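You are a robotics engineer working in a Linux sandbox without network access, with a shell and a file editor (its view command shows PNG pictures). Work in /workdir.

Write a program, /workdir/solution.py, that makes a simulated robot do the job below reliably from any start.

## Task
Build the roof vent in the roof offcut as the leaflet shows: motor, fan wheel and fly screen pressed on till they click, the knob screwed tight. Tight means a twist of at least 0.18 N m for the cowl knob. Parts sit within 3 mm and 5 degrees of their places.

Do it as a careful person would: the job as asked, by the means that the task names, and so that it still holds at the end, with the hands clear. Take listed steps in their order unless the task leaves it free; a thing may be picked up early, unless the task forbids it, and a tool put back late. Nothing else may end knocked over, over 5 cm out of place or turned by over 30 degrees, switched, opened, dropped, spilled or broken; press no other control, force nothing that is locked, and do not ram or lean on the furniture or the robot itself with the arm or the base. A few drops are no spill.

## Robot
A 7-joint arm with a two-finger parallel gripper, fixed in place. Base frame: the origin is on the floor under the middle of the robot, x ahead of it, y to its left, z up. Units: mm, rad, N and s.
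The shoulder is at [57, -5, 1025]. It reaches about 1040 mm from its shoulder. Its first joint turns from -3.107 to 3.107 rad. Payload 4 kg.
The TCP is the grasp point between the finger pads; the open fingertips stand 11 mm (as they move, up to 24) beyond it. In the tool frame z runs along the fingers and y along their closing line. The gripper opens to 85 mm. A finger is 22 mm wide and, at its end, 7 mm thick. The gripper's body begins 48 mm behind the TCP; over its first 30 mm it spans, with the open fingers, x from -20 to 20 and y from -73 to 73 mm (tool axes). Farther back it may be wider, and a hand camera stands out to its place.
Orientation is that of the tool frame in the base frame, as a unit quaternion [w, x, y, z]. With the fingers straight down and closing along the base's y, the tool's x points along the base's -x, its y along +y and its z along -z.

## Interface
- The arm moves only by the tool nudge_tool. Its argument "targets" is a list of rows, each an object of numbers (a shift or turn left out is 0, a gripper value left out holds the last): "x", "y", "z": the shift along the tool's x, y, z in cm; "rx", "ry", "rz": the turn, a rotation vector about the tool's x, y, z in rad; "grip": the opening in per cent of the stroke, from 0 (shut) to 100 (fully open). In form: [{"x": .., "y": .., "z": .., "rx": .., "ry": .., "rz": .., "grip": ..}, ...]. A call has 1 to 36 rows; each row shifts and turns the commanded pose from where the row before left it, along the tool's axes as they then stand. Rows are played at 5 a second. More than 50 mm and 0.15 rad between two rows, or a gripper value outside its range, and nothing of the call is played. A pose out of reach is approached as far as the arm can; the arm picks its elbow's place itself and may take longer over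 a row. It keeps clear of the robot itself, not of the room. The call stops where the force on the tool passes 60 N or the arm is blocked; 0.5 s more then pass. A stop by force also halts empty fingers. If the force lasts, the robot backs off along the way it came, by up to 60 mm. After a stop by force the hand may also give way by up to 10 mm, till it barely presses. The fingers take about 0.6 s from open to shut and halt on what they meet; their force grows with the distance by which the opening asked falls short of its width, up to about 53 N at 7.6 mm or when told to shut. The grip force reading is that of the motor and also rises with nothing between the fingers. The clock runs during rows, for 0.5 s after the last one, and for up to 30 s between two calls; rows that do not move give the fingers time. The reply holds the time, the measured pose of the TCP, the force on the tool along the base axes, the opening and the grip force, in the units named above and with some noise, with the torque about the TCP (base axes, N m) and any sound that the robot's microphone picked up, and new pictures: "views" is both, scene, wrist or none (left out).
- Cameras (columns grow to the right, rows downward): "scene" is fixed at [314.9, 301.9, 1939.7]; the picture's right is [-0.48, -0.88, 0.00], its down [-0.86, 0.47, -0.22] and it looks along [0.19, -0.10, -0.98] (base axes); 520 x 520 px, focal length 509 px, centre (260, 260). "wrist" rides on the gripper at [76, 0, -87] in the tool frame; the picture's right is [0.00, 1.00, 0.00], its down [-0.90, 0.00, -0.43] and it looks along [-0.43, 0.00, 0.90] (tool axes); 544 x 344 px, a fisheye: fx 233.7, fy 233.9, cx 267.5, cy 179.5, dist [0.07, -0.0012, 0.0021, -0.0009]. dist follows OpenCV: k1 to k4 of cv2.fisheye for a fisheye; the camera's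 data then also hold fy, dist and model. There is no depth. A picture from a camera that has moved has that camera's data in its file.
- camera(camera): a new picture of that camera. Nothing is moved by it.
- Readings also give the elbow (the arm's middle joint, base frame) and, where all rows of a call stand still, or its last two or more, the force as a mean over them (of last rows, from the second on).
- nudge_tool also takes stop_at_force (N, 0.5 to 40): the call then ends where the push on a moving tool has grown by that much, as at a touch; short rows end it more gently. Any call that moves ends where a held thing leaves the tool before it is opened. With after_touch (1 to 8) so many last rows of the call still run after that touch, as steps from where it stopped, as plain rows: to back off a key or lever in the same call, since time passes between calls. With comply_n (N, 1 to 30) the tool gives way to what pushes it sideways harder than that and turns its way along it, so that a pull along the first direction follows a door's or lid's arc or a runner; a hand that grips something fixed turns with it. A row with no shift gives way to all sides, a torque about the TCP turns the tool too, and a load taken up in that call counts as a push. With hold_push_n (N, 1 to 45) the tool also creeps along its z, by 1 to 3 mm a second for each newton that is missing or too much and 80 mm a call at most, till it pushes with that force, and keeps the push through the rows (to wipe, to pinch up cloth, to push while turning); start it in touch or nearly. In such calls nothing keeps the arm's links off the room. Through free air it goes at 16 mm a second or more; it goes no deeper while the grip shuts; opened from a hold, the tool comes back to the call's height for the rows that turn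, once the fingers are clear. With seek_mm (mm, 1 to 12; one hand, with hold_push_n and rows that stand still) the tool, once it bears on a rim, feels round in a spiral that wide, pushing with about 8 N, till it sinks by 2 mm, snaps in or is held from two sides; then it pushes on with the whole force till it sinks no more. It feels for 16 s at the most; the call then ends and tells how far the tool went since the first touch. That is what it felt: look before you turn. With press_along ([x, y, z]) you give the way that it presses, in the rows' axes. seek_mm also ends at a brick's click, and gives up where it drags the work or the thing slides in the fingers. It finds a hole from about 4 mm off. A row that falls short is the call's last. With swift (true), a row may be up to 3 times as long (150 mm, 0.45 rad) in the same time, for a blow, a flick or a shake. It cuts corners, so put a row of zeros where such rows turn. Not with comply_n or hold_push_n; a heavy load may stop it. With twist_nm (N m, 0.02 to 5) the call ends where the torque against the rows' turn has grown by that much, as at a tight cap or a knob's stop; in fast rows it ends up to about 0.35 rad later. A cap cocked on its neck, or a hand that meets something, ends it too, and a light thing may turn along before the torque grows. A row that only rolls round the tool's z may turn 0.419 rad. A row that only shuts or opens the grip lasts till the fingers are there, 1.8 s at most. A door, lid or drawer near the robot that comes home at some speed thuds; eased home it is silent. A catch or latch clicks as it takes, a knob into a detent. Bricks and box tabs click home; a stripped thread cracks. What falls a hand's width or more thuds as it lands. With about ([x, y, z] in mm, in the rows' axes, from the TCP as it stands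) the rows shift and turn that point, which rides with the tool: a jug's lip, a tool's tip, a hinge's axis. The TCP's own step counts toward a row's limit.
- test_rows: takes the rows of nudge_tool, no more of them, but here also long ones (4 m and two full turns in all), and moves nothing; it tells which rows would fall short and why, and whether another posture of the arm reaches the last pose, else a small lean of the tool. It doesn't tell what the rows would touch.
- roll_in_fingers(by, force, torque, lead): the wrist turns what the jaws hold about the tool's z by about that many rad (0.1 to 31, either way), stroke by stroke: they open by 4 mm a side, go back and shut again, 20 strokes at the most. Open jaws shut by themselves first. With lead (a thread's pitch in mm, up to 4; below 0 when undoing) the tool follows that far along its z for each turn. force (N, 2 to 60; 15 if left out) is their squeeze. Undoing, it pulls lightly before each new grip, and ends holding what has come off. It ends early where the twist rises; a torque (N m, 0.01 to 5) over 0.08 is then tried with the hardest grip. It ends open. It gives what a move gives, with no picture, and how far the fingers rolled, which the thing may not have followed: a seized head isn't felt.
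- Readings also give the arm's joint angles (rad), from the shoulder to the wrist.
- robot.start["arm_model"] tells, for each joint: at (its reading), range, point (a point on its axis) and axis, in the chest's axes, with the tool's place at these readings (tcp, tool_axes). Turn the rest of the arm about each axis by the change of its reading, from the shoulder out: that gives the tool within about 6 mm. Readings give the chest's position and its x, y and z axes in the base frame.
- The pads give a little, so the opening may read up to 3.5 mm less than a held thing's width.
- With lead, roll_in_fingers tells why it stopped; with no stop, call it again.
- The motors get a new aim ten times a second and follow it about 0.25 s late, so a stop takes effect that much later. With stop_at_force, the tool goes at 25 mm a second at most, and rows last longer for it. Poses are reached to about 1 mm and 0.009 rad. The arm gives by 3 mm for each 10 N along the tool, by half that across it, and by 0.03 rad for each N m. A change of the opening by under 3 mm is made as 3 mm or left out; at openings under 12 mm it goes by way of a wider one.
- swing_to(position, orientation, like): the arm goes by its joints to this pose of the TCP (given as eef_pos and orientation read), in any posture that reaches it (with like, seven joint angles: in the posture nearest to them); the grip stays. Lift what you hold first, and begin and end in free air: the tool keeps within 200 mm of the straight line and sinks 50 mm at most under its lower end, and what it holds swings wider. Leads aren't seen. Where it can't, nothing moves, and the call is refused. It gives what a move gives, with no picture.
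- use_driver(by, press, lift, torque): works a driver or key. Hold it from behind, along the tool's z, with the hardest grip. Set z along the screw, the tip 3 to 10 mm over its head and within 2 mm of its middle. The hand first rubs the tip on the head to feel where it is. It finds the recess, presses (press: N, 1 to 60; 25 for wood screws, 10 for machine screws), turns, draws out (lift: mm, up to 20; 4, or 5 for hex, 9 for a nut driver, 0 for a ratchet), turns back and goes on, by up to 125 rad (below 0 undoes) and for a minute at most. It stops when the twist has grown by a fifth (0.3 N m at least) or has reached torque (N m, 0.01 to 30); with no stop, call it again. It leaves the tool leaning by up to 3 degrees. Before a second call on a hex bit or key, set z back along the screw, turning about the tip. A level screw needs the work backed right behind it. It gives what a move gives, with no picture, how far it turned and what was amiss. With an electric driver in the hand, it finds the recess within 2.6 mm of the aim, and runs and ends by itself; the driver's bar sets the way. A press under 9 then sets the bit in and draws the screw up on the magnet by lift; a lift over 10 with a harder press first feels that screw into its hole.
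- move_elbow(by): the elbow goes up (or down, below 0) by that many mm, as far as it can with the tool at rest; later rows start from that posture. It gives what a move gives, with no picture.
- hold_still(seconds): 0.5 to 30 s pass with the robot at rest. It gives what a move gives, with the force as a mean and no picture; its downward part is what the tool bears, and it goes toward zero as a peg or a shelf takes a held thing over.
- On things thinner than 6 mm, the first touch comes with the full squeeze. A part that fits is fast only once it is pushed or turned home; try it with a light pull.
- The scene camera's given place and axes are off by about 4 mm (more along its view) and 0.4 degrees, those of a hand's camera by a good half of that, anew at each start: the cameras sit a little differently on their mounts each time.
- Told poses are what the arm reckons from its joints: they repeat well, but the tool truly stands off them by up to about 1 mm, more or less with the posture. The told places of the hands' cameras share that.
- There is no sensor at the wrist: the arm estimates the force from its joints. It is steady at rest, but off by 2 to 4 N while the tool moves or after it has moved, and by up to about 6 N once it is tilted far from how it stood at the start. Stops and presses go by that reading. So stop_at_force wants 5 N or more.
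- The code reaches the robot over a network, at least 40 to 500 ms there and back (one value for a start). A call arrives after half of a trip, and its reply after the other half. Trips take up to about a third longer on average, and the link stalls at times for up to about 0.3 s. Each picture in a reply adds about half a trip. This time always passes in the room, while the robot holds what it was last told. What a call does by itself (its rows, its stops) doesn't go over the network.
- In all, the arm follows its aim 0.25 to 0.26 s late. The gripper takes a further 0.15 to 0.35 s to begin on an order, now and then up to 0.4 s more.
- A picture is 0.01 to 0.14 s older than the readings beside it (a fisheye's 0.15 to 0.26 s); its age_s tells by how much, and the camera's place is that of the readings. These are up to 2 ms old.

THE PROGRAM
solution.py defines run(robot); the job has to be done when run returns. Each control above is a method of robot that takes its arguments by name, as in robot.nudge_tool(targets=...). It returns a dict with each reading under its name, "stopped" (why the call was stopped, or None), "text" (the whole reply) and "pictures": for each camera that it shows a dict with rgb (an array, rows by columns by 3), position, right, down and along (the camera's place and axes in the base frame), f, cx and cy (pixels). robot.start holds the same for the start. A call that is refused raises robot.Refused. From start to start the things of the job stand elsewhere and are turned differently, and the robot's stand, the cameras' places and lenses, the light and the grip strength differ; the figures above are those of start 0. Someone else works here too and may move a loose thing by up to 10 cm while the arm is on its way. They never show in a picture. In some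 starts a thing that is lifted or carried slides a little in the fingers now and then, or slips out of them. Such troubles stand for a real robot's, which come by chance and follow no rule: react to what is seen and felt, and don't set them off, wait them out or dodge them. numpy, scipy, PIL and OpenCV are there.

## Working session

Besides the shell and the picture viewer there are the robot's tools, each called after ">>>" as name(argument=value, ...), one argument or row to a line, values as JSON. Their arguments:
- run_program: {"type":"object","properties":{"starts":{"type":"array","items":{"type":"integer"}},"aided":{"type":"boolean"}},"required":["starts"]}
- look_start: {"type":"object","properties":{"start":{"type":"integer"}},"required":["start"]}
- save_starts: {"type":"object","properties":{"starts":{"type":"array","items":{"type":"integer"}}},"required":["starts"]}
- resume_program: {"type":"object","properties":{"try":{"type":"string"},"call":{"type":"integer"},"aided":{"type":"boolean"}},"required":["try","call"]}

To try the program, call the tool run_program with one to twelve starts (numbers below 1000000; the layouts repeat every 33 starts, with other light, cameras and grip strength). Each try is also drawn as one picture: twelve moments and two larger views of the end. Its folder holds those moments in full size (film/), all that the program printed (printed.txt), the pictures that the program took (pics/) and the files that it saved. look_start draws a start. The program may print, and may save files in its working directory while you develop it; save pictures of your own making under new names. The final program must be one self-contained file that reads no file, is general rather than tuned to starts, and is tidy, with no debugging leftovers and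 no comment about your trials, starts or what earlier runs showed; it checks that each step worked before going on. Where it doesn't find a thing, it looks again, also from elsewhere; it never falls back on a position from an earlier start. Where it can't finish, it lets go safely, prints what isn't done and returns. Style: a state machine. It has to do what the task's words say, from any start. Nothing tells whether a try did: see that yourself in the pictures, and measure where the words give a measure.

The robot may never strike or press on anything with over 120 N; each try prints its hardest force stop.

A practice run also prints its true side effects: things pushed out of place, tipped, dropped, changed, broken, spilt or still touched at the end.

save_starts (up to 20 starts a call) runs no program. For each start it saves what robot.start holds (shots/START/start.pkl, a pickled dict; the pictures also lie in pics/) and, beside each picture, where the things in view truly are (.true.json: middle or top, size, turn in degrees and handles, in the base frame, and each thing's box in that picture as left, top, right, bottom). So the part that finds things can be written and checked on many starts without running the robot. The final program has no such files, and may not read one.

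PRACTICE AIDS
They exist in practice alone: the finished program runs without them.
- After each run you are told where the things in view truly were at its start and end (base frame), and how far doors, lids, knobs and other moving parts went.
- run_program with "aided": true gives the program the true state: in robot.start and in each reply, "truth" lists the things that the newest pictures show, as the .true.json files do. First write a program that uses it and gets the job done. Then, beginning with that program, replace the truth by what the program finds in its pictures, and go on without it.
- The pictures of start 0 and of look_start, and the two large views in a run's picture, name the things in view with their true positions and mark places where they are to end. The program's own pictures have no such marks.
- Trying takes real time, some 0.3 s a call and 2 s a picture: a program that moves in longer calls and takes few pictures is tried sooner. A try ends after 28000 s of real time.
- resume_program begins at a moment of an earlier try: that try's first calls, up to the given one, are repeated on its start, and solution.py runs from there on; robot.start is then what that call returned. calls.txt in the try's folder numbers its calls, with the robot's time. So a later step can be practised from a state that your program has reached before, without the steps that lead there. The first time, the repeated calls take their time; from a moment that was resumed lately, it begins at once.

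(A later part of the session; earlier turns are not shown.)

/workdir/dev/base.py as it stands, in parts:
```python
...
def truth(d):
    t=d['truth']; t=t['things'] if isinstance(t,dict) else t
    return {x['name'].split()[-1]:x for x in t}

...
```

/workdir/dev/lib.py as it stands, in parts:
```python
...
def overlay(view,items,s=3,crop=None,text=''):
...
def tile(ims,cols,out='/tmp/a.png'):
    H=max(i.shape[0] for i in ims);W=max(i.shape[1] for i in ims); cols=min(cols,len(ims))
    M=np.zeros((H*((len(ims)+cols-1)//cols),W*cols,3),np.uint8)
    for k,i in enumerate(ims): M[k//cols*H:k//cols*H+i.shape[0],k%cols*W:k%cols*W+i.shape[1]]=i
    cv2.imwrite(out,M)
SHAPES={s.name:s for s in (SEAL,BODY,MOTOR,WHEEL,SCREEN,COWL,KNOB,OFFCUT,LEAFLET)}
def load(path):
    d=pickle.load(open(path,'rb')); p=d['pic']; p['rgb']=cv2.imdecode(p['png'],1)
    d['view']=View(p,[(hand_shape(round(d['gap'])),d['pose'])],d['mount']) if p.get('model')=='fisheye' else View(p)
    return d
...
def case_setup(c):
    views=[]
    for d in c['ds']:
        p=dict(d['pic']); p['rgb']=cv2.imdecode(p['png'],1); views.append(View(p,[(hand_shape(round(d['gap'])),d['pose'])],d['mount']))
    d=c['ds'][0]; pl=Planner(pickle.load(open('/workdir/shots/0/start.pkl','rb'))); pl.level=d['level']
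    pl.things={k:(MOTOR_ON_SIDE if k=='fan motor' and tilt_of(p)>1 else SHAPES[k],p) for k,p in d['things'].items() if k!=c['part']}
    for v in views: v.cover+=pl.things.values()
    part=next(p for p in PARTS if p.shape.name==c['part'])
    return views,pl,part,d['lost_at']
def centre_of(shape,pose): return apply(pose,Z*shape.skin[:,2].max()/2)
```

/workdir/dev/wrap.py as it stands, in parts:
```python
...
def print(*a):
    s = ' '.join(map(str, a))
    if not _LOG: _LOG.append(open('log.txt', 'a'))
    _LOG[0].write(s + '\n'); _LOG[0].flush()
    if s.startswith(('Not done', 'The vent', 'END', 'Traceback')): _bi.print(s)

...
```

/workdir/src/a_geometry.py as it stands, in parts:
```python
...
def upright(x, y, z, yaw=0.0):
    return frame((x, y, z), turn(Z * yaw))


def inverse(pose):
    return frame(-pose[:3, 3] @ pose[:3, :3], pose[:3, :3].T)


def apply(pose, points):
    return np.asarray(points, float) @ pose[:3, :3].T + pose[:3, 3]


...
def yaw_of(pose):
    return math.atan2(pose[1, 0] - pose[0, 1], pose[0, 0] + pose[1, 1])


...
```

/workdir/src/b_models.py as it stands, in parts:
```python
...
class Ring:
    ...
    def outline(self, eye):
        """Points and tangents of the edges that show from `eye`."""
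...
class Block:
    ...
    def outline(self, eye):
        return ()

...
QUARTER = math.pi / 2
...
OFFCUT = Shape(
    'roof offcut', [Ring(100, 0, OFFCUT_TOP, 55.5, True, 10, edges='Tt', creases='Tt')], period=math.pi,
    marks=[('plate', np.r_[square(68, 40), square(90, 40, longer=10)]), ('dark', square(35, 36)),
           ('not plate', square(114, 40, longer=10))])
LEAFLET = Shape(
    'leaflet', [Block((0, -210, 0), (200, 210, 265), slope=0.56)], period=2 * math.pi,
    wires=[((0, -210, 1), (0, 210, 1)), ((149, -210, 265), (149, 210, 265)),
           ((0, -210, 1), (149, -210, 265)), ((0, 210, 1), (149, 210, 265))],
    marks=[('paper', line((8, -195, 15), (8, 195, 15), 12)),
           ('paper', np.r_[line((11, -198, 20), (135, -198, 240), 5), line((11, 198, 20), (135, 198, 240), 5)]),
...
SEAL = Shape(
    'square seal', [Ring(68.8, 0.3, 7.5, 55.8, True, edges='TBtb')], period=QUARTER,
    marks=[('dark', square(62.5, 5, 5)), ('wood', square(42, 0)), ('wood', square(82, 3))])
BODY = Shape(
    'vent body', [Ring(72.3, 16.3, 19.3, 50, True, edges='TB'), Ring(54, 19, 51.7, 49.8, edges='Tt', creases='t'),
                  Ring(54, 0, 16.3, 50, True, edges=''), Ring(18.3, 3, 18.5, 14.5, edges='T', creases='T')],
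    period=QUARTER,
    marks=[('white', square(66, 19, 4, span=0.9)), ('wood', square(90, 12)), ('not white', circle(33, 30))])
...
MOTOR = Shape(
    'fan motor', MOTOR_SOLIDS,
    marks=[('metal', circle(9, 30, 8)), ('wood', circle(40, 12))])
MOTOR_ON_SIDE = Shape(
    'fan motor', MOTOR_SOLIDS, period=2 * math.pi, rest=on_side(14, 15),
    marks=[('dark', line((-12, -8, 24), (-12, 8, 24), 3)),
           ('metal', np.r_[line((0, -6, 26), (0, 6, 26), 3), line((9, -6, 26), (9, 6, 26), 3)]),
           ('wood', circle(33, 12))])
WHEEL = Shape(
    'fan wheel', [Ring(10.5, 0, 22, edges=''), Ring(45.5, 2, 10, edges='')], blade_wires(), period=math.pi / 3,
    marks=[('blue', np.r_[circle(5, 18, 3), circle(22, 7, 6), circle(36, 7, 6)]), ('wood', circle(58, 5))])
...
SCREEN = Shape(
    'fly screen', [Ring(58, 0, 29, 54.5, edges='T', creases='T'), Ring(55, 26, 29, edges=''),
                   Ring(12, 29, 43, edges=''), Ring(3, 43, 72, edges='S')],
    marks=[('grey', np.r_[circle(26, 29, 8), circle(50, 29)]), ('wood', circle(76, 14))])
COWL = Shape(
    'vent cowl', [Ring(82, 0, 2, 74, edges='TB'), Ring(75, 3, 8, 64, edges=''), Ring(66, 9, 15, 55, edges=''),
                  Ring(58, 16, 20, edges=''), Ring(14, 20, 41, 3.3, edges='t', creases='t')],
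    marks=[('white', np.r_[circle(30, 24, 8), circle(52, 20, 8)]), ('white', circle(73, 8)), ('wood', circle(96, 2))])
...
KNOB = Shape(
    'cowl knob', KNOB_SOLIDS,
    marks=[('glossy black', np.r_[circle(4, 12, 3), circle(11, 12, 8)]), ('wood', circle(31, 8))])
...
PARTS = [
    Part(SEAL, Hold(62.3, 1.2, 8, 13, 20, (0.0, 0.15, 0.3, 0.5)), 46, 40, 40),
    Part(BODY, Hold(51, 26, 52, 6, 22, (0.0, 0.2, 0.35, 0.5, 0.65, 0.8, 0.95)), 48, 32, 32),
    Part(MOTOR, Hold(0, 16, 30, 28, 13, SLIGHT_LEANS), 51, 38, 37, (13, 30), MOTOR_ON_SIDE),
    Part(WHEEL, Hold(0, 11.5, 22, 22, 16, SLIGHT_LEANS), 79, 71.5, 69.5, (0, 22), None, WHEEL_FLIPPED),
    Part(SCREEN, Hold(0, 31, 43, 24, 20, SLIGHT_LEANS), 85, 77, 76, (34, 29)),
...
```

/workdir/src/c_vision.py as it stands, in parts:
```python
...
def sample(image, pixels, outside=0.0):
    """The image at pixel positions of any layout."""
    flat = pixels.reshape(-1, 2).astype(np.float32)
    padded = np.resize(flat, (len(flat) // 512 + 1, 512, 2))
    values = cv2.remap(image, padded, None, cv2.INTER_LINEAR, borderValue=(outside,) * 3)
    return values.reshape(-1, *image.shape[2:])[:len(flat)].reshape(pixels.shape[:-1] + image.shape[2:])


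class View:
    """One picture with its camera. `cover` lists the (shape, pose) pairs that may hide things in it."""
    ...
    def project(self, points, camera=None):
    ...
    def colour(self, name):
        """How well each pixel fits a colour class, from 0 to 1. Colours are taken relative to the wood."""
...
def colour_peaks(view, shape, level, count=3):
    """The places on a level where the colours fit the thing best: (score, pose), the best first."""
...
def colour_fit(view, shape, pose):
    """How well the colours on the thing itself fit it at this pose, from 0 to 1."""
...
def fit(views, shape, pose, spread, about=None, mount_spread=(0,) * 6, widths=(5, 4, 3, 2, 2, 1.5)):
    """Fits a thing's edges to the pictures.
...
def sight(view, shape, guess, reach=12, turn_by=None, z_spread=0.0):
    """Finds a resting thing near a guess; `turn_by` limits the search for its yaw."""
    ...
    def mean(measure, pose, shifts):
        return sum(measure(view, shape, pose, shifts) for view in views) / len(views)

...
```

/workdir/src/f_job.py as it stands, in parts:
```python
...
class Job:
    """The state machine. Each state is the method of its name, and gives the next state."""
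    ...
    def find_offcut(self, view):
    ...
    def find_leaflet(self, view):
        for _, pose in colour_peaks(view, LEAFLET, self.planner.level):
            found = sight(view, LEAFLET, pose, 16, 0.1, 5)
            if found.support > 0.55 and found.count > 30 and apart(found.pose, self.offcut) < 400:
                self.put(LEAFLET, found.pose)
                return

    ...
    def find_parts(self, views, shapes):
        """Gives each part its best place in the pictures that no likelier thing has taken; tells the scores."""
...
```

View /tmp/a.png

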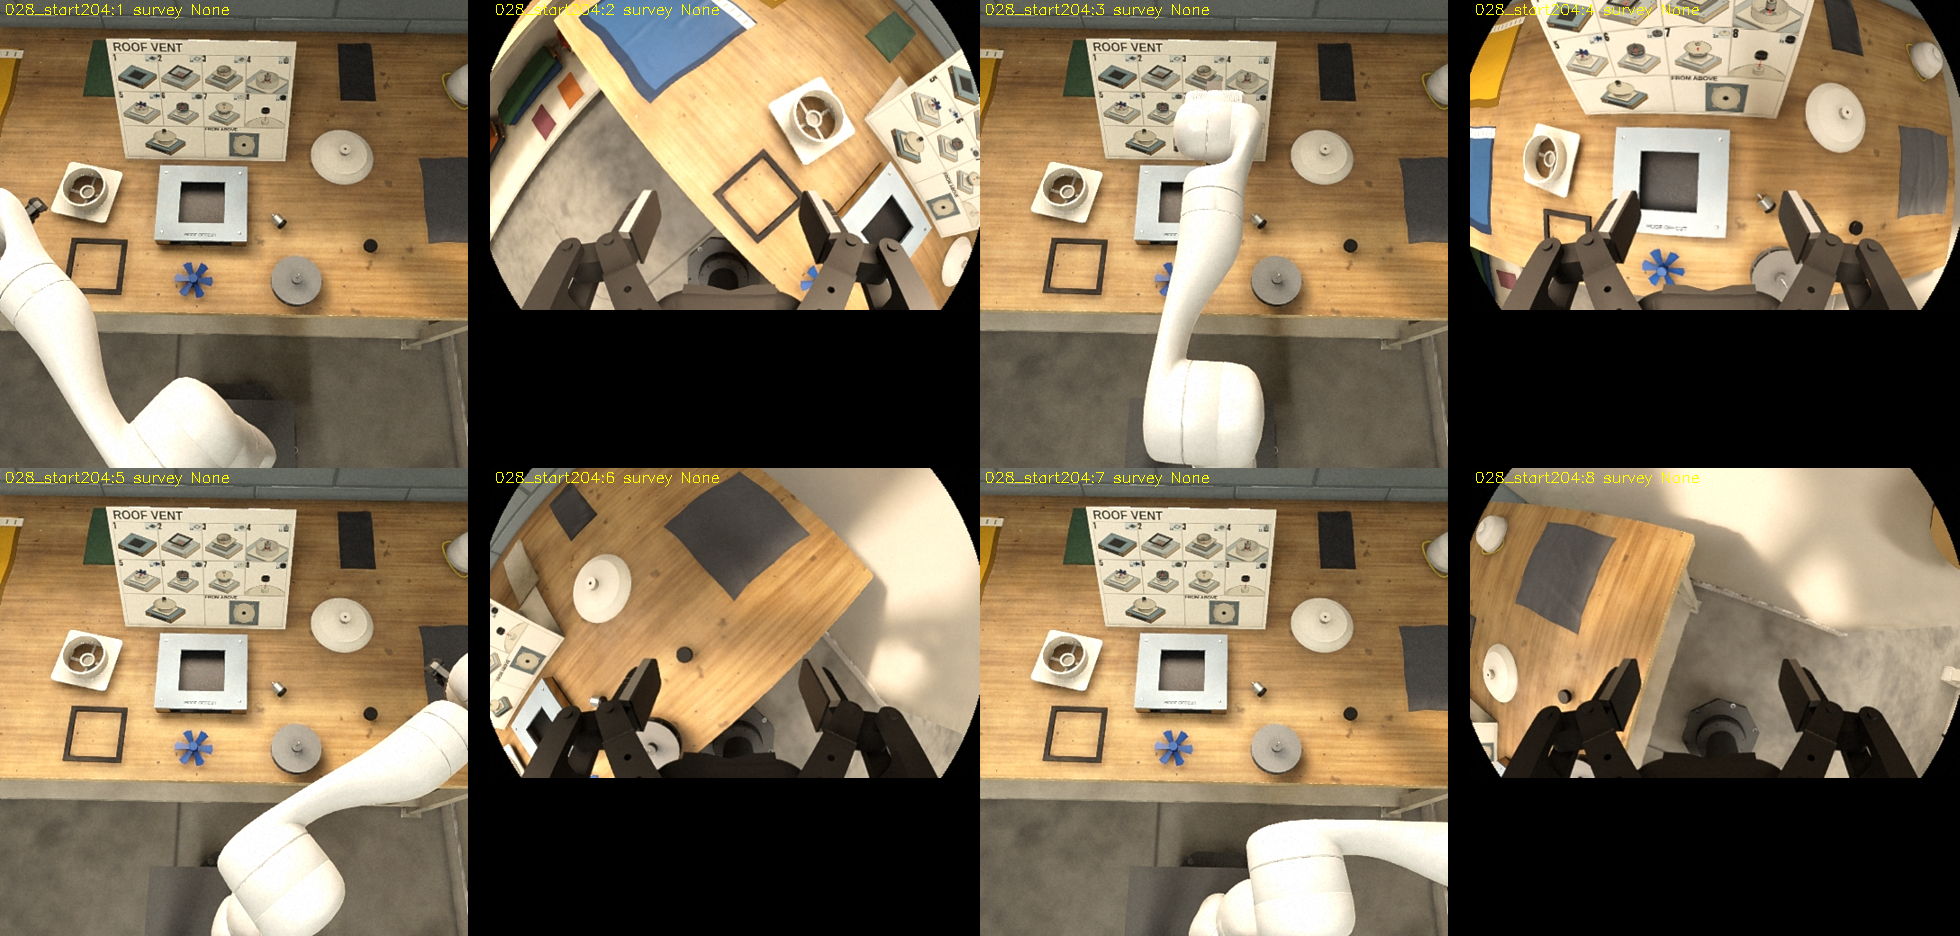

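```bash
cd /workdir; cat > dev/t10.py <<'E'
exec(open('/workdir/dev/lib.py').read())
run=sys.argv[1]; ims=[]
for n in range(1,int(sys.argv[2])+1):
    d=load(f'/workdir/runs/{run}/v{n:03d}.pkl'); view=d['view']
    levels=1025-np.arange(55,340,40)
    sc,pose=max((colour_peaks(view,OFFCUT,l,1)[0] for l in levels),key=lambda p:p[0])
    p2=sight(view,OFFCUT,pose,8,0.1,30).pose; f=fit([view],OFFCUT,p2,(10,10,30,0,0,.1))
    print(n,'offcut',round(sc,2),pose[:3,3],f.pose[:3,3],round(f.support,2),f.count,round(colour_fit(view,OFFCUT,f.pose),2),list(d['things']))
    it=[(OFFCUT,f.pose)]
    for sc,pose in colour_peaks(view,LEAFLET,850):
        g=sight(view,LEAFLET,pose,16,.1,5); print('     leaflet',round(sc,2),g.pose[:3,3],round(math.degrees(yaw_of(g.pose))),round(g.support,2),g.count); it.append((LEAFLET,g.pose))
    ims.append(overlay(view,it[:2],1.2)); ims.append(cv2.resize((np.dstack([view.colour(k) for k in('plate','paper','dark')])*255).astype(np.uint8),None,fx=1.2,fy=1.2))
tile([ims[i] for i in (0,1,6,7)],4)
E
python3 dev/t10.py 028_start204 7
```

```text
1 offcut 0.4 [597. 106. 890.] [613.76  97.34 852.16] 1.0 112 0.36 []
     leaflet 0.85 [752.02  97.12 854.52] 0 1.0 56
     leaflet 0.34 [530.43 200.   852.4 ] -2 0.57 56
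     leaflet 0.31 [892.56 343.07 846.39] -77 0.57 47
2 offcut 0.6 [672.  55. 770.] [615.16 102.39 849.75] 1.0 53 0.49 []
     leaflet 0.26 [751.96 103.13 854.5 ] 0 1.0 25
     leaflet 0.17 [714.6  326.08 858.06] -104 0.52 27
     leaflet 0.16 [280.39 571.79 845.06] -161 0.35 26
3 offcut 0.28 [258. 205. 730.] [260.98 218.71 721.44] 0.29 112 0.25 []
     leaflet 0.66 [751.86  97.28 854.58] 0 0.95 56
     leaflet 0.31 [892.99 343.29 846.17] -77 0.55 47
     leaflet 0.28 [395.35  19.09 846.1 ] 60 0.38 56
4 offcut 0.48 [609. 109. 850.] [616.78 101.48 848.58] 0.99 100 0.31 []
     leaflet 0.71 [754.7  101.27 851.63] 0 1.0 37
     leaflet 0.24 [526.98 214.81 846.96] -9 0.52 46
     leaflet 0.21 [917.29 446.01 848.23] -51 0.66 29
5 offcut 0.41 [597. 106. 890.] [613.74  97.34 852.19] 1.0 112 0.36 []
     leaflet 0.86 [751.86  97.15 854.7 ] 0 1.0 56
     leaflet 0.34 [533.73 198.64 846.5 ] -3 0.55 56
     leaflet 0.31 [ 316.1  -114.67  856.18] -149 0.34 56
6 offcut 0.43 [666. 184. 770.] [650.37 152.7  795.8 ] 0.51 35 0.4 []
     leaflet 0.17 [ 702.79 -138.52  854.04] -167 0.64 33
     leaflet 0.13 [758.39 103.23 846.06] 0 1.0 20
     leaflet 0.11 [ 831.71 -382.11  846.19] -143 0.48 33
7 offcut 0.4 [597. 106. 890.] [613.77  97.34 852.09] 1.0 112 0.36 []
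     leaflet 0.85 [752.02  97.11 854.51] 0 1.0 56
     leaflet 0.35 [530.87 199.64 851.3 ] -2 0.57 56
     leaflet 0.31 [892.54 343.28 845.94] -77 0.62 47
```

View /tmp/a.png

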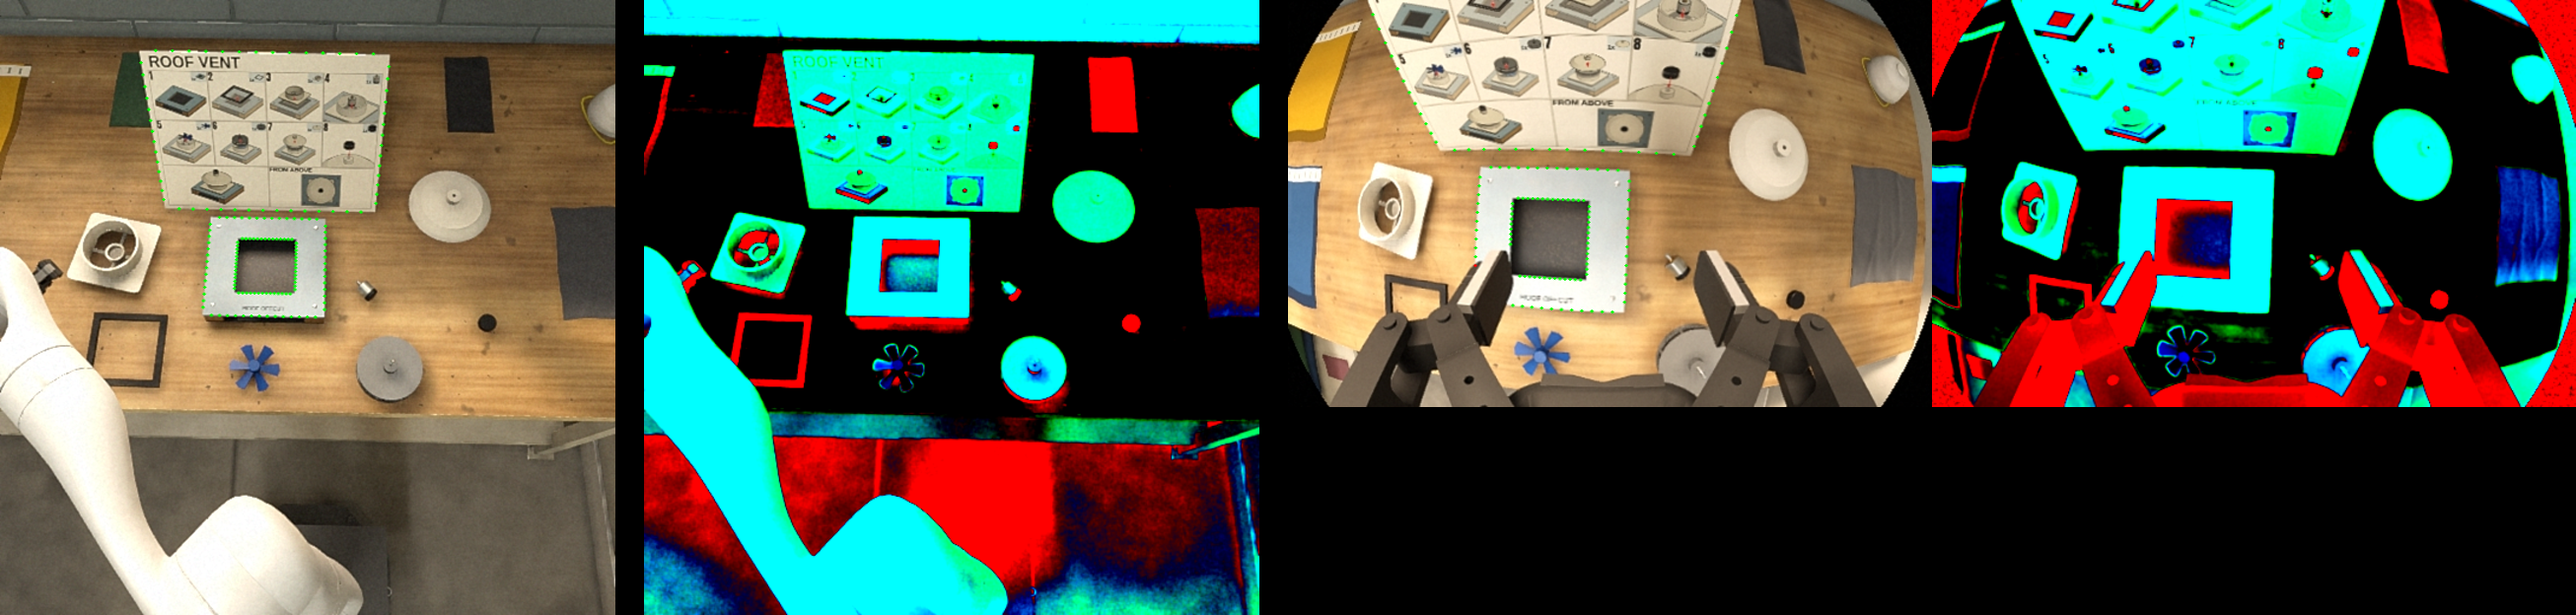

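```bash
cd /workdir; ls shots | wc -l; ls shots/0 shots/0/pics; ls dev; df -h /workdir | tail -1; du -sh runs
```

```text
53
shots/0:
pics
start.pkl

shots/0/pics:
000_scene.json
000_scene.png
000_scene.true.json
000_wrist.json
000_wrist.png
000_wrist.true.json
base.py
build.sh
cases.py
ed.py
ex1.py
ex2.py
ex3.py
ex4.py
ex5.py
ex6.py
ex7.py
ex8.py
ex9.py
geo.py
handbench.py
handeval.py
inject.py
kn.py
kn2.py
kn3.py
kn4.py
kn5.py
lb.sh
lib.py
locbench.py
locshow.py
log.sh
mont.py
replan.py
resume.py
show.py
sum.sh
t1.py
t10.py
t2.py
t3.py
t4.py
t5.py
t6.py
t7.py
t8.py
t9.py
t_close.py
t_scene.py
t_scene2.py
wrap.py
zoom.py
zt.py
/dev/vda        252G  4.3G   77G   6% /
2.8G	runs
```

>>> save_starts(
  starts=[300,301,302,303,304,305,306,307,308,309,310,311,312,313,314,315,316,317,318,319],
)

```text
shots/300: start.pkl, pics/000_scene.true.json, pics/000_wrist.true.json
shots/301: start.pkl, pics/000_scene.true.json, pics/000_wrist.true.json
shots/302: start.pkl, pics/000_scene.true.json, pics/000_wrist.true.json
shots/303: start.pkl, pics/000_scene.true.json, pics/000_wrist.true.json
shots/304: start.pkl, pics/000_scene.true.json, pics/000_wrist.true.json
shots/305: start.pkl, pics/000_scene.true.json, pics/000_wrist.true.json
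shots/306: start.pkl, pics/000_scene.true.json, pics/000_wrist.true.json
shots/307: start.pkl, pics/000_scene.true.json, pics/000_wrist.true.json
shots/308: start.pkl, pics/000_scene.true.json, pics/000_wrist.true.json
shots/309: start.pkl, pics/000_scene.true.json, pics/000_wrist.true.json
shots/310: start.pkl, pics/000_scene.true.json, pics/000_wrist.true.json
shots/311: start.pkl, pics/000_scene.true.json, pics/000_wrist.true.json
shots/312: start.pkl, pics/000_scene.true.json, pics/000_wrist.true.json
shots/313: start.pkl, pics/000_scene.true.json, pics/000_wrist.true.json
shots/314: start.pkl, pics/000_scene.true.json, pics/000_wrist.true.json
shots/315: start.pkl, pics/000_scene.true.json, pics/000_wrist.true.json
shots/316: start.pkl, pics/000_scene.true.json, pics/000_wrist.true.json
shots/317: start.pkl, pics/000_scene.true.json, pics/000_wrist.true.json
shots/318: start.pkl, pics/000_scene.true.json, pics/000_wrist.true.json
shots/319: start.pkl, pics/000_scene.true.json, pics/000_wrist.true.json
```

>>> save_starts(
  starts=[320,321,322,323,324,325,326,327,328,329,330,331,332,333,334,335,336,337,338,339],
)

```text
shots/320: start.pkl, pics/000_scene.true.json, pics/000_wrist.true.json
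shots/321: start.pkl, pics/000_scene.true.json, pics/000_wrist.true.json
shots/322: start.pkl, pics/000_scene.true.json, pics/000_wrist.true.json
shots/323: start.pkl, pics/000_scene.true.json, pics/000_wrist.true.json
shots/324: start.pkl, pics/000_scene.true.json, pics/000_wrist.true.json
shots/325: start.pkl, pics/000_scene.true.json, pics/000_wrist.true.json
shots/326: start.pkl, pics/000_scene.true.json, pics/000_wrist.true.json
shots/327: start.pkl, pics/000_scene.true.json, pics/000_wrist.true.json
shots/328: start.pkl, pics/000_scene.true.json, pics/000_wrist.true.json
shots/329: start.pkl, pics/000_scene.true.json, pics/000_wrist.true.json
shots/330: start.pkl, pics/000_scene.true.json, pics/000_wrist.true.json
shots/331: start.pkl, pics/000_scene.true.json, pics/000_wrist.true.json
shots/332: start.pkl, pics/000_scene.true.json, pics/000_wrist.true.json
shots/333: start.pkl, pics/000_scene.true.json, pics/000_wrist.true.json
shots/334: start.pkl, pics/000_scene.true.json, pics/000_wrist.true.json
shots/335: start.pkl, pics/000_scene.true.json, pics/000_wrist.true.json
shots/336: start.pkl, pics/000_scene.true.json, pics/000_wrist.true.json
shots/337: start.pkl, pics/000_scene.true.json, pics/000_wrist.true.json
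shots/338: start.pkl, pics/000_scene.true.json, pics/000_wrist.true.json
shots/339: start.pkl, pics/000_scene.true.json, pics/000_wrist.true.json
```

>>> save_starts(
  starts=[340,341,342,343,344,345,346,347,348,349,350,351,352,353,354,355,356,357,358,359],
)

```text
shots/340: start.pkl, pics/000_scene.true.json, pics/000_wrist.true.json
shots/341: start.pkl, pics/000_scene.true.json, pics/000_wrist.true.json
shots/342: start.pkl, pics/000_scene.true.json, pics/000_wrist.true.json
shots/343: start.pkl, pics/000_scene.true.json, pics/000_wrist.true.json
shots/344: start.pkl, pics/000_scene.true.json, pics/000_wrist.true.json
shots/345: start.pkl, pics/000_scene.true.json, pics/000_wrist.true.json
shots/346: start.pkl, pics/000_scene.true.json, pics/000_wrist.true.json
shots/347: start.pkl, pics/000_scene.true.json, pics/000_wrist.true.json
shots/348: start.pkl, pics/000_scene.true.json, pics/000_wrist.true.json
shots/349: start.pkl, pics/000_scene.true.json, pics/000_wrist.true.json
shots/350: start.pkl, pics/000_scene.true.json, pics/000_wrist.true.json
shots/351: start.pkl, pics/000_scene.true.json, pics/000_wrist.true.json
shots/352: start.pkl, pics/000_scene.true.json, pics/000_wrist.true.json
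shots/353: start.pkl, pics/000_scene.true.json, pics/000_wrist.true.json
shots/354: start.pkl, pics/000_scene.true.json, pics/000_wrist.true.json
shots/355: start.pkl, pics/000_scene.true.json, pics/000_wrist.true.json
shots/356: start.pkl, pics/000_scene.true.json, pics/000_wrist.true.json
shots/357: start.pkl, pics/000_scene.true.json, pics/000_wrist.true.json
shots/358: start.pkl, pics/000_scene.true.json, pics/000_wrist.true.json
shots/359: start.pkl, pics/000_scene.true.json, pics/000_wrist.true.json
```

>>> save_starts(
  starts=[360,361,362,363,364,365,366,367,368,369,370,371,372,373,374,375,376,377,378,379],
)

```text
shots/360: start.pkl, pics/000_scene.true.json, pics/000_wrist.true.json
shots/361: start.pkl, pics/000_scene.true.json, pics/000_wrist.true.json
shots/362: start.pkl, pics/000_scene.true.json, pics/000_wrist.true.json
shots/363: start.pkl, pics/000_scene.true.json, pics/000_wrist.true.json
shots/364: start.pkl, pics/000_scene.true.json, pics/000_wrist.true.json
shots/365: start.pkl, pics/000_scene.true.json, pics/000_wrist.true.json
shots/366: start.pkl, pics/000_scene.true.json, pics/000_wrist.true.json
shots/367: start.pkl, pics/000_scene.true.json, pics/000_wrist.true.json
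shots/368: start.pkl, pics/000_scene.true.json, pics/000_wrist.true.json
shots/369: start.pkl, pics/000_scene.true.json, pics/000_wrist.true.json
shots/370: start.pkl, pics/000_scene.true.json, pics/000_wrist.true.json
shots/371: start.pkl, pics/000_scene.true.json, pics/000_wrist.true.json
shots/372: start.pkl, pics/000_scene.true.json, pics/000_wrist.true.json
shots/373: start.pkl, pics/000_scene.true.json, pics/000_wrist.true.json
shots/374: start.pkl, pics/000_scene.true.json, pics/000_wrist.true.json
shots/375: start.pkl, pics/000_scene.true.json, pics/000_wrist.true.json
shots/376: start.pkl, pics/000_scene.true.json, pics/000_wrist.true.json
shots/377: start.pkl, pics/000_scene.true.json, pics/000_wrist.true.json
shots/378: start.pkl, pics/000_scene.true.json, pics/000_wrist.true.json
shots/379: start.pkl, pics/000_scene.true.json, pics/000_wrist.true.json
```

>>> save_starts(
  starts=[380,381,382,383,384,385,386,387,388,389,390,391,392,393,394,395,396,397,398,399],
)

```text
shots/380: start.pkl, pics/000_scene.true.json, pics/000_wrist.true.json
shots/381: start.pkl, pics/000_scene.true.json, pics/000_wrist.true.json
shots/382: start.pkl, pics/000_scene.true.json, pics/000_wrist.true.json
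shots/383: start.pkl, pics/000_scene.true.json, pics/000_wrist.true.json
shots/384: start.pkl, pics/000_scene.true.json, pics/000_wrist.true.json
shots/385: start.pkl, pics/000_scene.true.json, pics/000_wrist.true.json
shots/386: start.pkl, pics/000_scene.true.json, pics/000_wrist.true.json
shots/387: start.pkl, pics/000_scene.true.json, pics/000_wrist.true.json
shots/388: start.pkl, pics/000_scene.true.json, pics/000_wrist.true.json
shots/389: start.pkl, pics/000_scene.true.json, pics/000_wrist.true.json
shots/390: start.pkl, pics/000_scene.true.json, pics/000_wrist.true.json
shots/391: start.pkl, pics/000_scene.true.json, pics/000_wrist.true.json
shots/392: start.pkl, pics/000_scene.true.json, pics/000_wrist.true.json
shots/393: start.pkl, pics/000_scene.true.json, pics/000_wrist.true.json
shots/394: start.pkl, pics/000_scene.true.json, pics/000_wrist.true.json
shots/395: start.pkl, pics/000_scene.true.json, pics/000_wrist.true.json
shots/396: start.pkl, pics/000_scene.true.json, pics/000_wrist.true.json
shots/397: start.pkl, pics/000_scene.true.json, pics/000_wrist.true.json
shots/398: start.pkl, pics/000_scene.true.json, pics/000_wrist.true.json
shots/399: start.pkl, pics/000_scene.true.json, pics/000_wrist.true.json
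```

```bash
cd /workdir; cat > dev/sv.py <<'E'
"""survey benchmark on start pictures (scene view) and on the survey pictures of runs"""
exec(open('/workdir/dev/lib.py').read())
import os
class R: pass
def job_for(start):
    r=R(); r.start=start; return Job(r)
def report(tag,j,views,truth):
    for v in views:
        if OFFCUT.name not in j.things: j.find_offcut(v)
        if OFFCUT.name in j.things and LEAFLET.name not in j.things: j.find_leaflet(v)
    s=tag
    for n in (OFFCUT.name,):
        t=truth.get(n); s+=f" offcut:{'-' if n not in j.things else 'ok' if not t else round(math.dist(j.things[n][1][:2,3],t['centre'][:2]))}{'' if t else '(hid)'}"
    s+=' leaflet:'+('ok' if LEAFLET.name in j.things else '-')
    if LEAFLET.name in j.things:
        sc=j.find_parts(views,[MOTOR_ON_SIDE if p.shape is MOTOR else p.shape for p in PARTS])
        for p in PARTS:
            n=p.shape.name; t=truth.get(n)
            if not t: continue
            if n not in sc: s+=f" {n.split()[1]}:MISSING"; continue
            sh,po=j.things[n]; e=math.dist(centre_of(sh,po)[:2],t['centre'][:2])
            if e>12 or sc[n]<0.4: s+=f" {n.split()[1]}:{sc[n]:.2f}/{'WRONG' if e>25 else ''}{e:.0f}"
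    print(s,flush=True)
if sys.argv[1]=='shots':
  for k in sorted(map(int,os.listdir('/workdir/shots')))[int(sys.argv[2])::2]:
    st=pickle.load(open(f'/workdir/shots/{k}/start.pkl','rb')); t=json.load(open(f'/workdir/shots/{k}/pics/000_scene.true.json')); t=t['things'] if isinstance(t,dict) else t
    report(str(k),job_for(st),[View(st['pictures']['scene'])],{x['name']:x for x in t})
else:
  st=pickle.load(open('/workdir/shots/0/start.pkl','rb'))
  for r in sorted(glob.glob('/workdir/runs/0[2-9]*'))[int(sys.argv[2])::2]:
    if not os.path.exists(r+'/v002.pkl'): continue
    ds=[load(r+f'/v00{i}.pkl') for i in (1,2)]
    if ds[0]['state']=='survey': report(r[-12:],job_for(st),[d['view'] for d in ds],ds[0]['truth'])
E
(python3 dev/sv.py shots 0 > /tmp/sv0.txt &  python3 dev/sv.py shots 1 > /tmp/sv1.txt; wait); cat /tmp/sv0.txt /tmp/sv1.txt | sort -n | grep -vE "offcut:([0-9]+|ok\(hid\)) leaflet:ok$|offcut:-\(hid\)" ; cat /tmp/sv0.txt /tmp/sv1.txt | wc -l;  cat /tmp/sv0.txt /tmp/sv1.txt | grep -c "offcut:-(hid)"
```

```text
1 offcut:- leaflet:-
2 offcut:5 leaflet:ok knob:0.34/WRONG494
6 offcut:6 leaflet:ok motor:0.17/WRONG275 screen:0.10/WRONG396 knob:0.52/WRONG313
9 offcut:- leaflet:-
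10 offcut:ok(hid) leaflet:ok knob:0.66/12
12 offcut:2 leaflet:ok screen:0.11/WRONG605
13 offcut:13 leaflet:ok seal:0.95/14 body:0.95/13 motor:0.79/14 wheel:0.23/13 screen:0.87/14 cowl:1.00/15 knob:0.71/15
14 offcut:4 leaflet:ok screen:0.36/4 knob:0.39/WRONG208
19 offcut:- leaflet:-
26 offcut:5 leaflet:ok cowl:0.20/5
28 offcut:4 leaflet:ok screen:0.12/WRONG405
30 offcut:8 leaflet:ok screen:0.13/WRONG537 cowl:0.33/10 knob:0.33/WRONG720
33 offcut:ok(hid) leaflet:ok screen:0.12/WRONG348
35 offcut:- leaflet:-
36 offcut:ok(hid) leaflet:ok seal:0.15/WRONG126
37 offcut:3 leaflet:ok knob:0.42/WRONG42
38 offcut:- leaflet:-
39 offcut:- leaflet:-
42 offcut:ok(hid) leaflet:ok knob:0.39/WRONG892
44 offcut:- leaflet:-
47 offcut:ok(hid) leaflet:ok seal:0.93/13 body:0.87/13 cowl:1.00/12 knob:0.62/12
48 offcut:ok(hid) leaflet:ok seal:0.94/14 body:0.86/15 motor:0.71/16 wheel:0.97/14 screen:1.00/16 cowl:1.00/16 knob:0.77/16
49 offcut:11 leaflet:ok seal:0.33/13 body:0.89/13
52 offcut:- leaflet:-
300 offcut:7 leaflet:ok screen:0.10/WRONG376 knob:0.28/WRONG673
301 offcut:ok(hid) leaflet:ok motor:0.84/12
304 offcut:8 leaflet:ok motor:0.39/7 knob:0.43/WRONG64
305 offcut:ok(hid) leaflet:ok body:MISSING motor:0.36/4
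306 offcut:ok(hid) leaflet:ok seal:0.94/13 body:0.91/14 motor:0.45/12 wheel:0.90/13 screen:0.97/16 cowl:0.81/15 knob:0.44/17
307 offcut:9 leaflet:ok motor:0.39/8 screen:0.27/9
312 offcut:8 leaflet:ok motor:0.22/WRONG139
313 offcut:8 leaflet:ok body:0.33/10
314 offcut:11 leaflet:ok screen:0.23/WRONG25 cowl:0.63/12
315 offcut:12 leaflet:ok seal:0.96/14 body:0.88/14 motor:0.32/12 wheel:0.19/21 screen:1.00/12 cowl:1.00/12
316 offcut:7 leaflet:ok motor:0.30/8 wheel:MISSING screen:0.22/WRONG760 cowl:0.39/8
317 offcut:9 leaflet:ok body:0.28/6
318 offcut:ok(hid) leaflet:-
319 offcut:- leaflet:-
320 offcut:- leaflet:-
323 offcut:3 leaflet:-
324 offcut:5 leaflet:ok screen:0.10/WRONG416 knob:0.36/WRONG623
326 offcut:ok(hid) leaflet:ok seal:MISSING
328 offcut:4 leaflet:ok screen:0.12/WRONG314 knob:0.30/WRONG381
329 offcut:- leaflet:-
332 offcut:ok(hid) leaflet:ok screen:0.11/WRONG203
334 offcut:7 leaflet:ok wheel:0.29/6 screen:0.24/10
335 offcut:- leaflet:-
337 offcut:7 leaflet:ok motor:0.25/WRONG280 screen:0.10/WRONG445 cowl:0.20/8
338 offcut:6 leaflet:ok seal:0.14/WRONG77 wheel:0.30/16
341 offcut:ok(hid) leaflet:ok screen:0.13/WRONG52
343 offcut:- leaflet:-
346 offcut:- leaflet:-
347 offcut:9 leaflet:ok cowl:0.19/WRONG218
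349 offcut:12 leaflet:ok cowl:MISSING knob:0.66/13
352 offcut:12 leaflet:ok body:0.73/13 motor:0.38/10 knob:0.35/WRONG722
353 offcut:- leaflet:-
356 offcut:2 leaflet:ok seal:0.16/WRONG124
358 offcut:- leaflet:-
359 offcut:8 leaflet:ok screen:0.12/WRONG429
360 offcut:8 leaflet:ok seal:0.19/WRONG133
361 offcut:ok(hid) leaflet:ok seal:0.96/14 body:0.89/14 motor:0.83/13 wheel:0.97/13 knob:0.75/13
362 offcut:ok(hid) leaflet:ok seal:0.77/17 body:0.88/17 motor:0.72/17 wheel:0.92/17 screen:0.99/17 cowl:0.37/18 knob:0.62/17
365 offcut:4 leaflet:ok seal:MISSING
366 offcut:ok(hid) leaflet:ok knob:0.37/10
369 offcut:8 leaflet:ok seal:MISSING
371 offcut:3 leaflet:ok knob:0.34/WRONG481
373 offcut:ok(hid) leaflet:ok body:0.30/7
374 offcut:6 leaflet:ok seal:0.39/6 body:0.37/5
376 offcut:ok(hid) leaflet:ok seal:0.17/WRONG111 body:0.92/15 motor:0.81/13 wheel:0.95/14 screen:0.95/13 cowl:1.00/13 knob:0.72/12
379 offcut:- leaflet:-
380 offcut:3 leaflet:ok motor:0.23/3 screen:MISSING cowl:0.17/3 knob:0.32/WRONG427
382 offcut:- leaflet:-
383 offcut:4 leaflet:ok screen:0.10/WRONG351 cowl:0.26/2
386 offcut:5 leaflet:ok motor:0.26/22 cowl:0.35/6
388 offcut:11 leaflet:ok cowl:1.00/13
389 offcut:7 leaflet:ok cowl:0.26/9
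390 offcut:5 leaflet:ok knob:0.36/5
392 offcut:13 leaflet:ok seal:0.15/WRONG56 body:0.36/13 motor:0.25/WRONG264 wheel:0.20/WRONG26 screen:0.98/14 cowl:1.00/15 knob:0.67/13
393 offcut:- leaflet:-
395 offcut:ok(hid) leaflet:ok motor:0.39/15 cowl:0.22/9
397 offcut:ok(hid) leaflet:ok seal:0.21/3
153
1
```

```bash
cd /workdir; cat > dev/marks.py <<'E'
"""per-mark colour scores at the true place, for things that are plainly in view"""
exec(open('/workdir/dev/lib.py').read())
import os
def cases():
    for k in sorted(map(int,os.listdir('/workdir/shots'))):
        st=pickle.load(open(f'/workdir/shots/{k}/start.pkl','rb'))
        for cam in ('scene','wrist'):
            t=json.load(open(f'/workdir/shots/{k}/pics/000_{cam}.true.json')); t=t['things'] if isinstance(t,dict) else t
            yield f'{k}{cam[0]}',st['pictures'][cam],{x['name']:x for x in t}
    for r in sorted(glob.glob('/workdir/runs/0[12]*')):
        for i in (1,2):
            if not os.path.exists(r+f'/v00{i}.pkl'): continue
            d=load(r+f'/v00{i}.pkl')
            if d['state']=='survey' and d['truth']: yield r[-12:].replace('_start',':')+'sw'[i-1],d['pic'],d['truth']
out=[]
for tag,pic,T in cases():
    v=View(pic); got={}
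    for sh in (OFFCUT,SEAL,BODY,MOTOR_ON_SIDE,WHEEL,SCREEN,COWL,KNOB):
        t=T.get(sh.name)
        if not t: continue
        c=t['centre']; y=math.radians(t['yaw'])+(QUARTER if sh is OFFCUT else 0)
        s=sight(v,sh,upright(c[0],c[1],850,y)@sh.rest,14,None if sh is WHEEL else 0.04)
        if s.support>0.88 and s.count>0.8*len(sh.outline(s.pose,v.eye)[0])*(0.6 if sh in(MOTOR_ON_SIDE,BODY) else 1): got[sh.name]=s.pose
    if got: out.append((tag,dict(pic,rgb=None,png=cv2.imencode('.png',pic['rgb'])[1]),got))
pickle.dump(out,open('/workdir/dev/marks.pkl','wb')); print(len(out))
E
cat > dev/marks2.py <<'E'
exec(open('/workdir/dev/lib.py').read())
D=pickle.load(open('/workdir/dev/marks.pkl','rb')); S=collections.defaultdict(list)
for tag,p,got in D:
    v=View(dict(p,rgb=cv2.imdecode(p['png'],1)))
    for n,pose in got.items():
        sh=MOTOR_ON_SIDE if n=='fan motor' else SHAPES[n]
        S[n,tag[-1]].append((tag,[float(sample(v.colour(m),v.project(apply(pose@inverse(sh.rest),pts)),0.3).mean()) for m,pts in sh.marks]))
for (n,cam),L in sorted(S.items()):
    sh=MOTOR_ON_SIDE if n=='fan motor' else SHAPES[n]; A=np.array([x[1] for x in L]); print(n,cam,len(L))
    for i,(m,_) in enumerate(sh.marks):
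        if m!='wood': o=np.argsort(A[:,i])[:5]; print('    ',m,np.percentile(A[:,i],[50,10]).round(2),[f'{L[j][0]}={A[j,i]:.2f}' for j in o])
E
time python3 dev/marks.py; python3 dev/marks2.py | tr -d "'"
```

```text
423
cowl knob s 197
     glossy black [0.99 0.82] [366s=0.39, 028:208s=0.42, 333s=0.52, 025:135s=0.55, 399s=0.57]
cowl knob w 168
     glossy black [0.98 0.76] [27w=0.54, 22w=0.54, 367w=0.55, 385w=0.56, 391w=0.60]
fan motor s 151
     dark [1.   0.92] [305s=0.26, 331s=0.58, 339s=0.72, 45s=0.77, 348s=0.79]
     metal [1.   0.84] [028:208s=0.58, 50s=0.66, 308s=0.67, 028:209s=0.70, 028:202s=0.71]
fan motor w 77
     dark [0.98 0.72] [363w=0.08, 330w=0.31, 326w=0.49, 351w=0.56, 38w=0.58]
     metal [0.98 0.88] [337w=0.64, 388w=0.74, 308w=0.76, 322w=0.76, 32w=0.79]
fan wheel s 201
     blue [1.   0.97] [025:133s=0.84, 387s=0.88, 346s=0.89, 26s=0.91, 319s=0.92]
fan wheel w 148
     blue [1.   0.95] [311w=0.78, 321w=0.83, 345w=0.86, 367w=0.87, 306w=0.87]
fly screen s 177
     grey [1. 1.] [334s=0.83, 29s=0.90, 389s=0.91, 387s=0.93, 024:122s=0.93]
fly screen w 140
     grey [1.   0.95] [350w=0.51, 390w=0.56, 302w=0.74, 6w=0.83, 306w=0.85]
roof offcut s 59
     plate [1.   0.99] [347s=0.91, 6s=0.92, 379s=0.94, 349s=0.95, 365s=0.97]
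     dark [1.   0.66] [393s=0.47, 392s=0.59, 349s=0.60, 383s=0.60, 359s=0.62]
     not plate [0.98 0.8 ] [379s=0.49, 308s=0.69, 52s=0.74, 49s=0.77, 323s=0.77]
roof offcut w 20
     plate [1.   0.97] [380w=0.88, 327w=0.95, 360w=0.97, 1w=1.00, 312w=1.00]
     dark [0.79 0.44] [317w=0.38, 359w=0.39, 1w=0.45, 380w=0.47, 358w=0.56]
     not plate [0.87 0.8 ] [8w=0.74, 19w=0.78, 380w=0.80, 323w=0.80, 312w=0.82]
square seal s 196
     dark [1.   0.99] [028:204s=0.86, 328s=0.86, 310s=0.88, 313s=0.90, 025:133s=0.90]
square seal w 128
     dark [0.99 0.92] [328w=0.56, 311w=0.60, 390w=0.63, 6w=0.65, 360w=0.78]
vent body s 197
     white [1.   0.98] [323s=0.81, 317s=0.82, 374s=0.84, 373s=0.93, 313s=0.93]
     not white [0.94 0.81] [305s=0.33, 323s=0.33, 373s=0.51, 374s=0.51, 313s=0.54]
vent body w 53
     white [0.88 0.74] [342w=0.69, 357w=0.71, 388w=0.72, 1w=0.73, 378w=0.74]
     not white [0.54 0.34] [336w=0.24, 301w=0.26, 16w=0.32, 29w=0.32, 378w=0.33]
vent cowl s 190
     white [1. 1.] [025:133s=0.61, 331s=0.77, 50s=0.98, 34s=0.99, 028:208s=0.99]
     white [1.   0.96] [025:133s=0.40, 028:208s=0.71, 50s=0.71, 331s=0.80, 390s=0.81]
vent cowl w 89
     white [1. 1.] [337w=0.74, 303w=0.81, 027:139w=0.85, 395w=0.87, 024:121w=0.94]
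     white [0.99 0.87] [337w=0.79, 395w=0.81, 027:139w=0.81, 303w=0.82, 313w=0.84]
real	1m9.505s
user	1m7.880s
sys	0m0.946s
```

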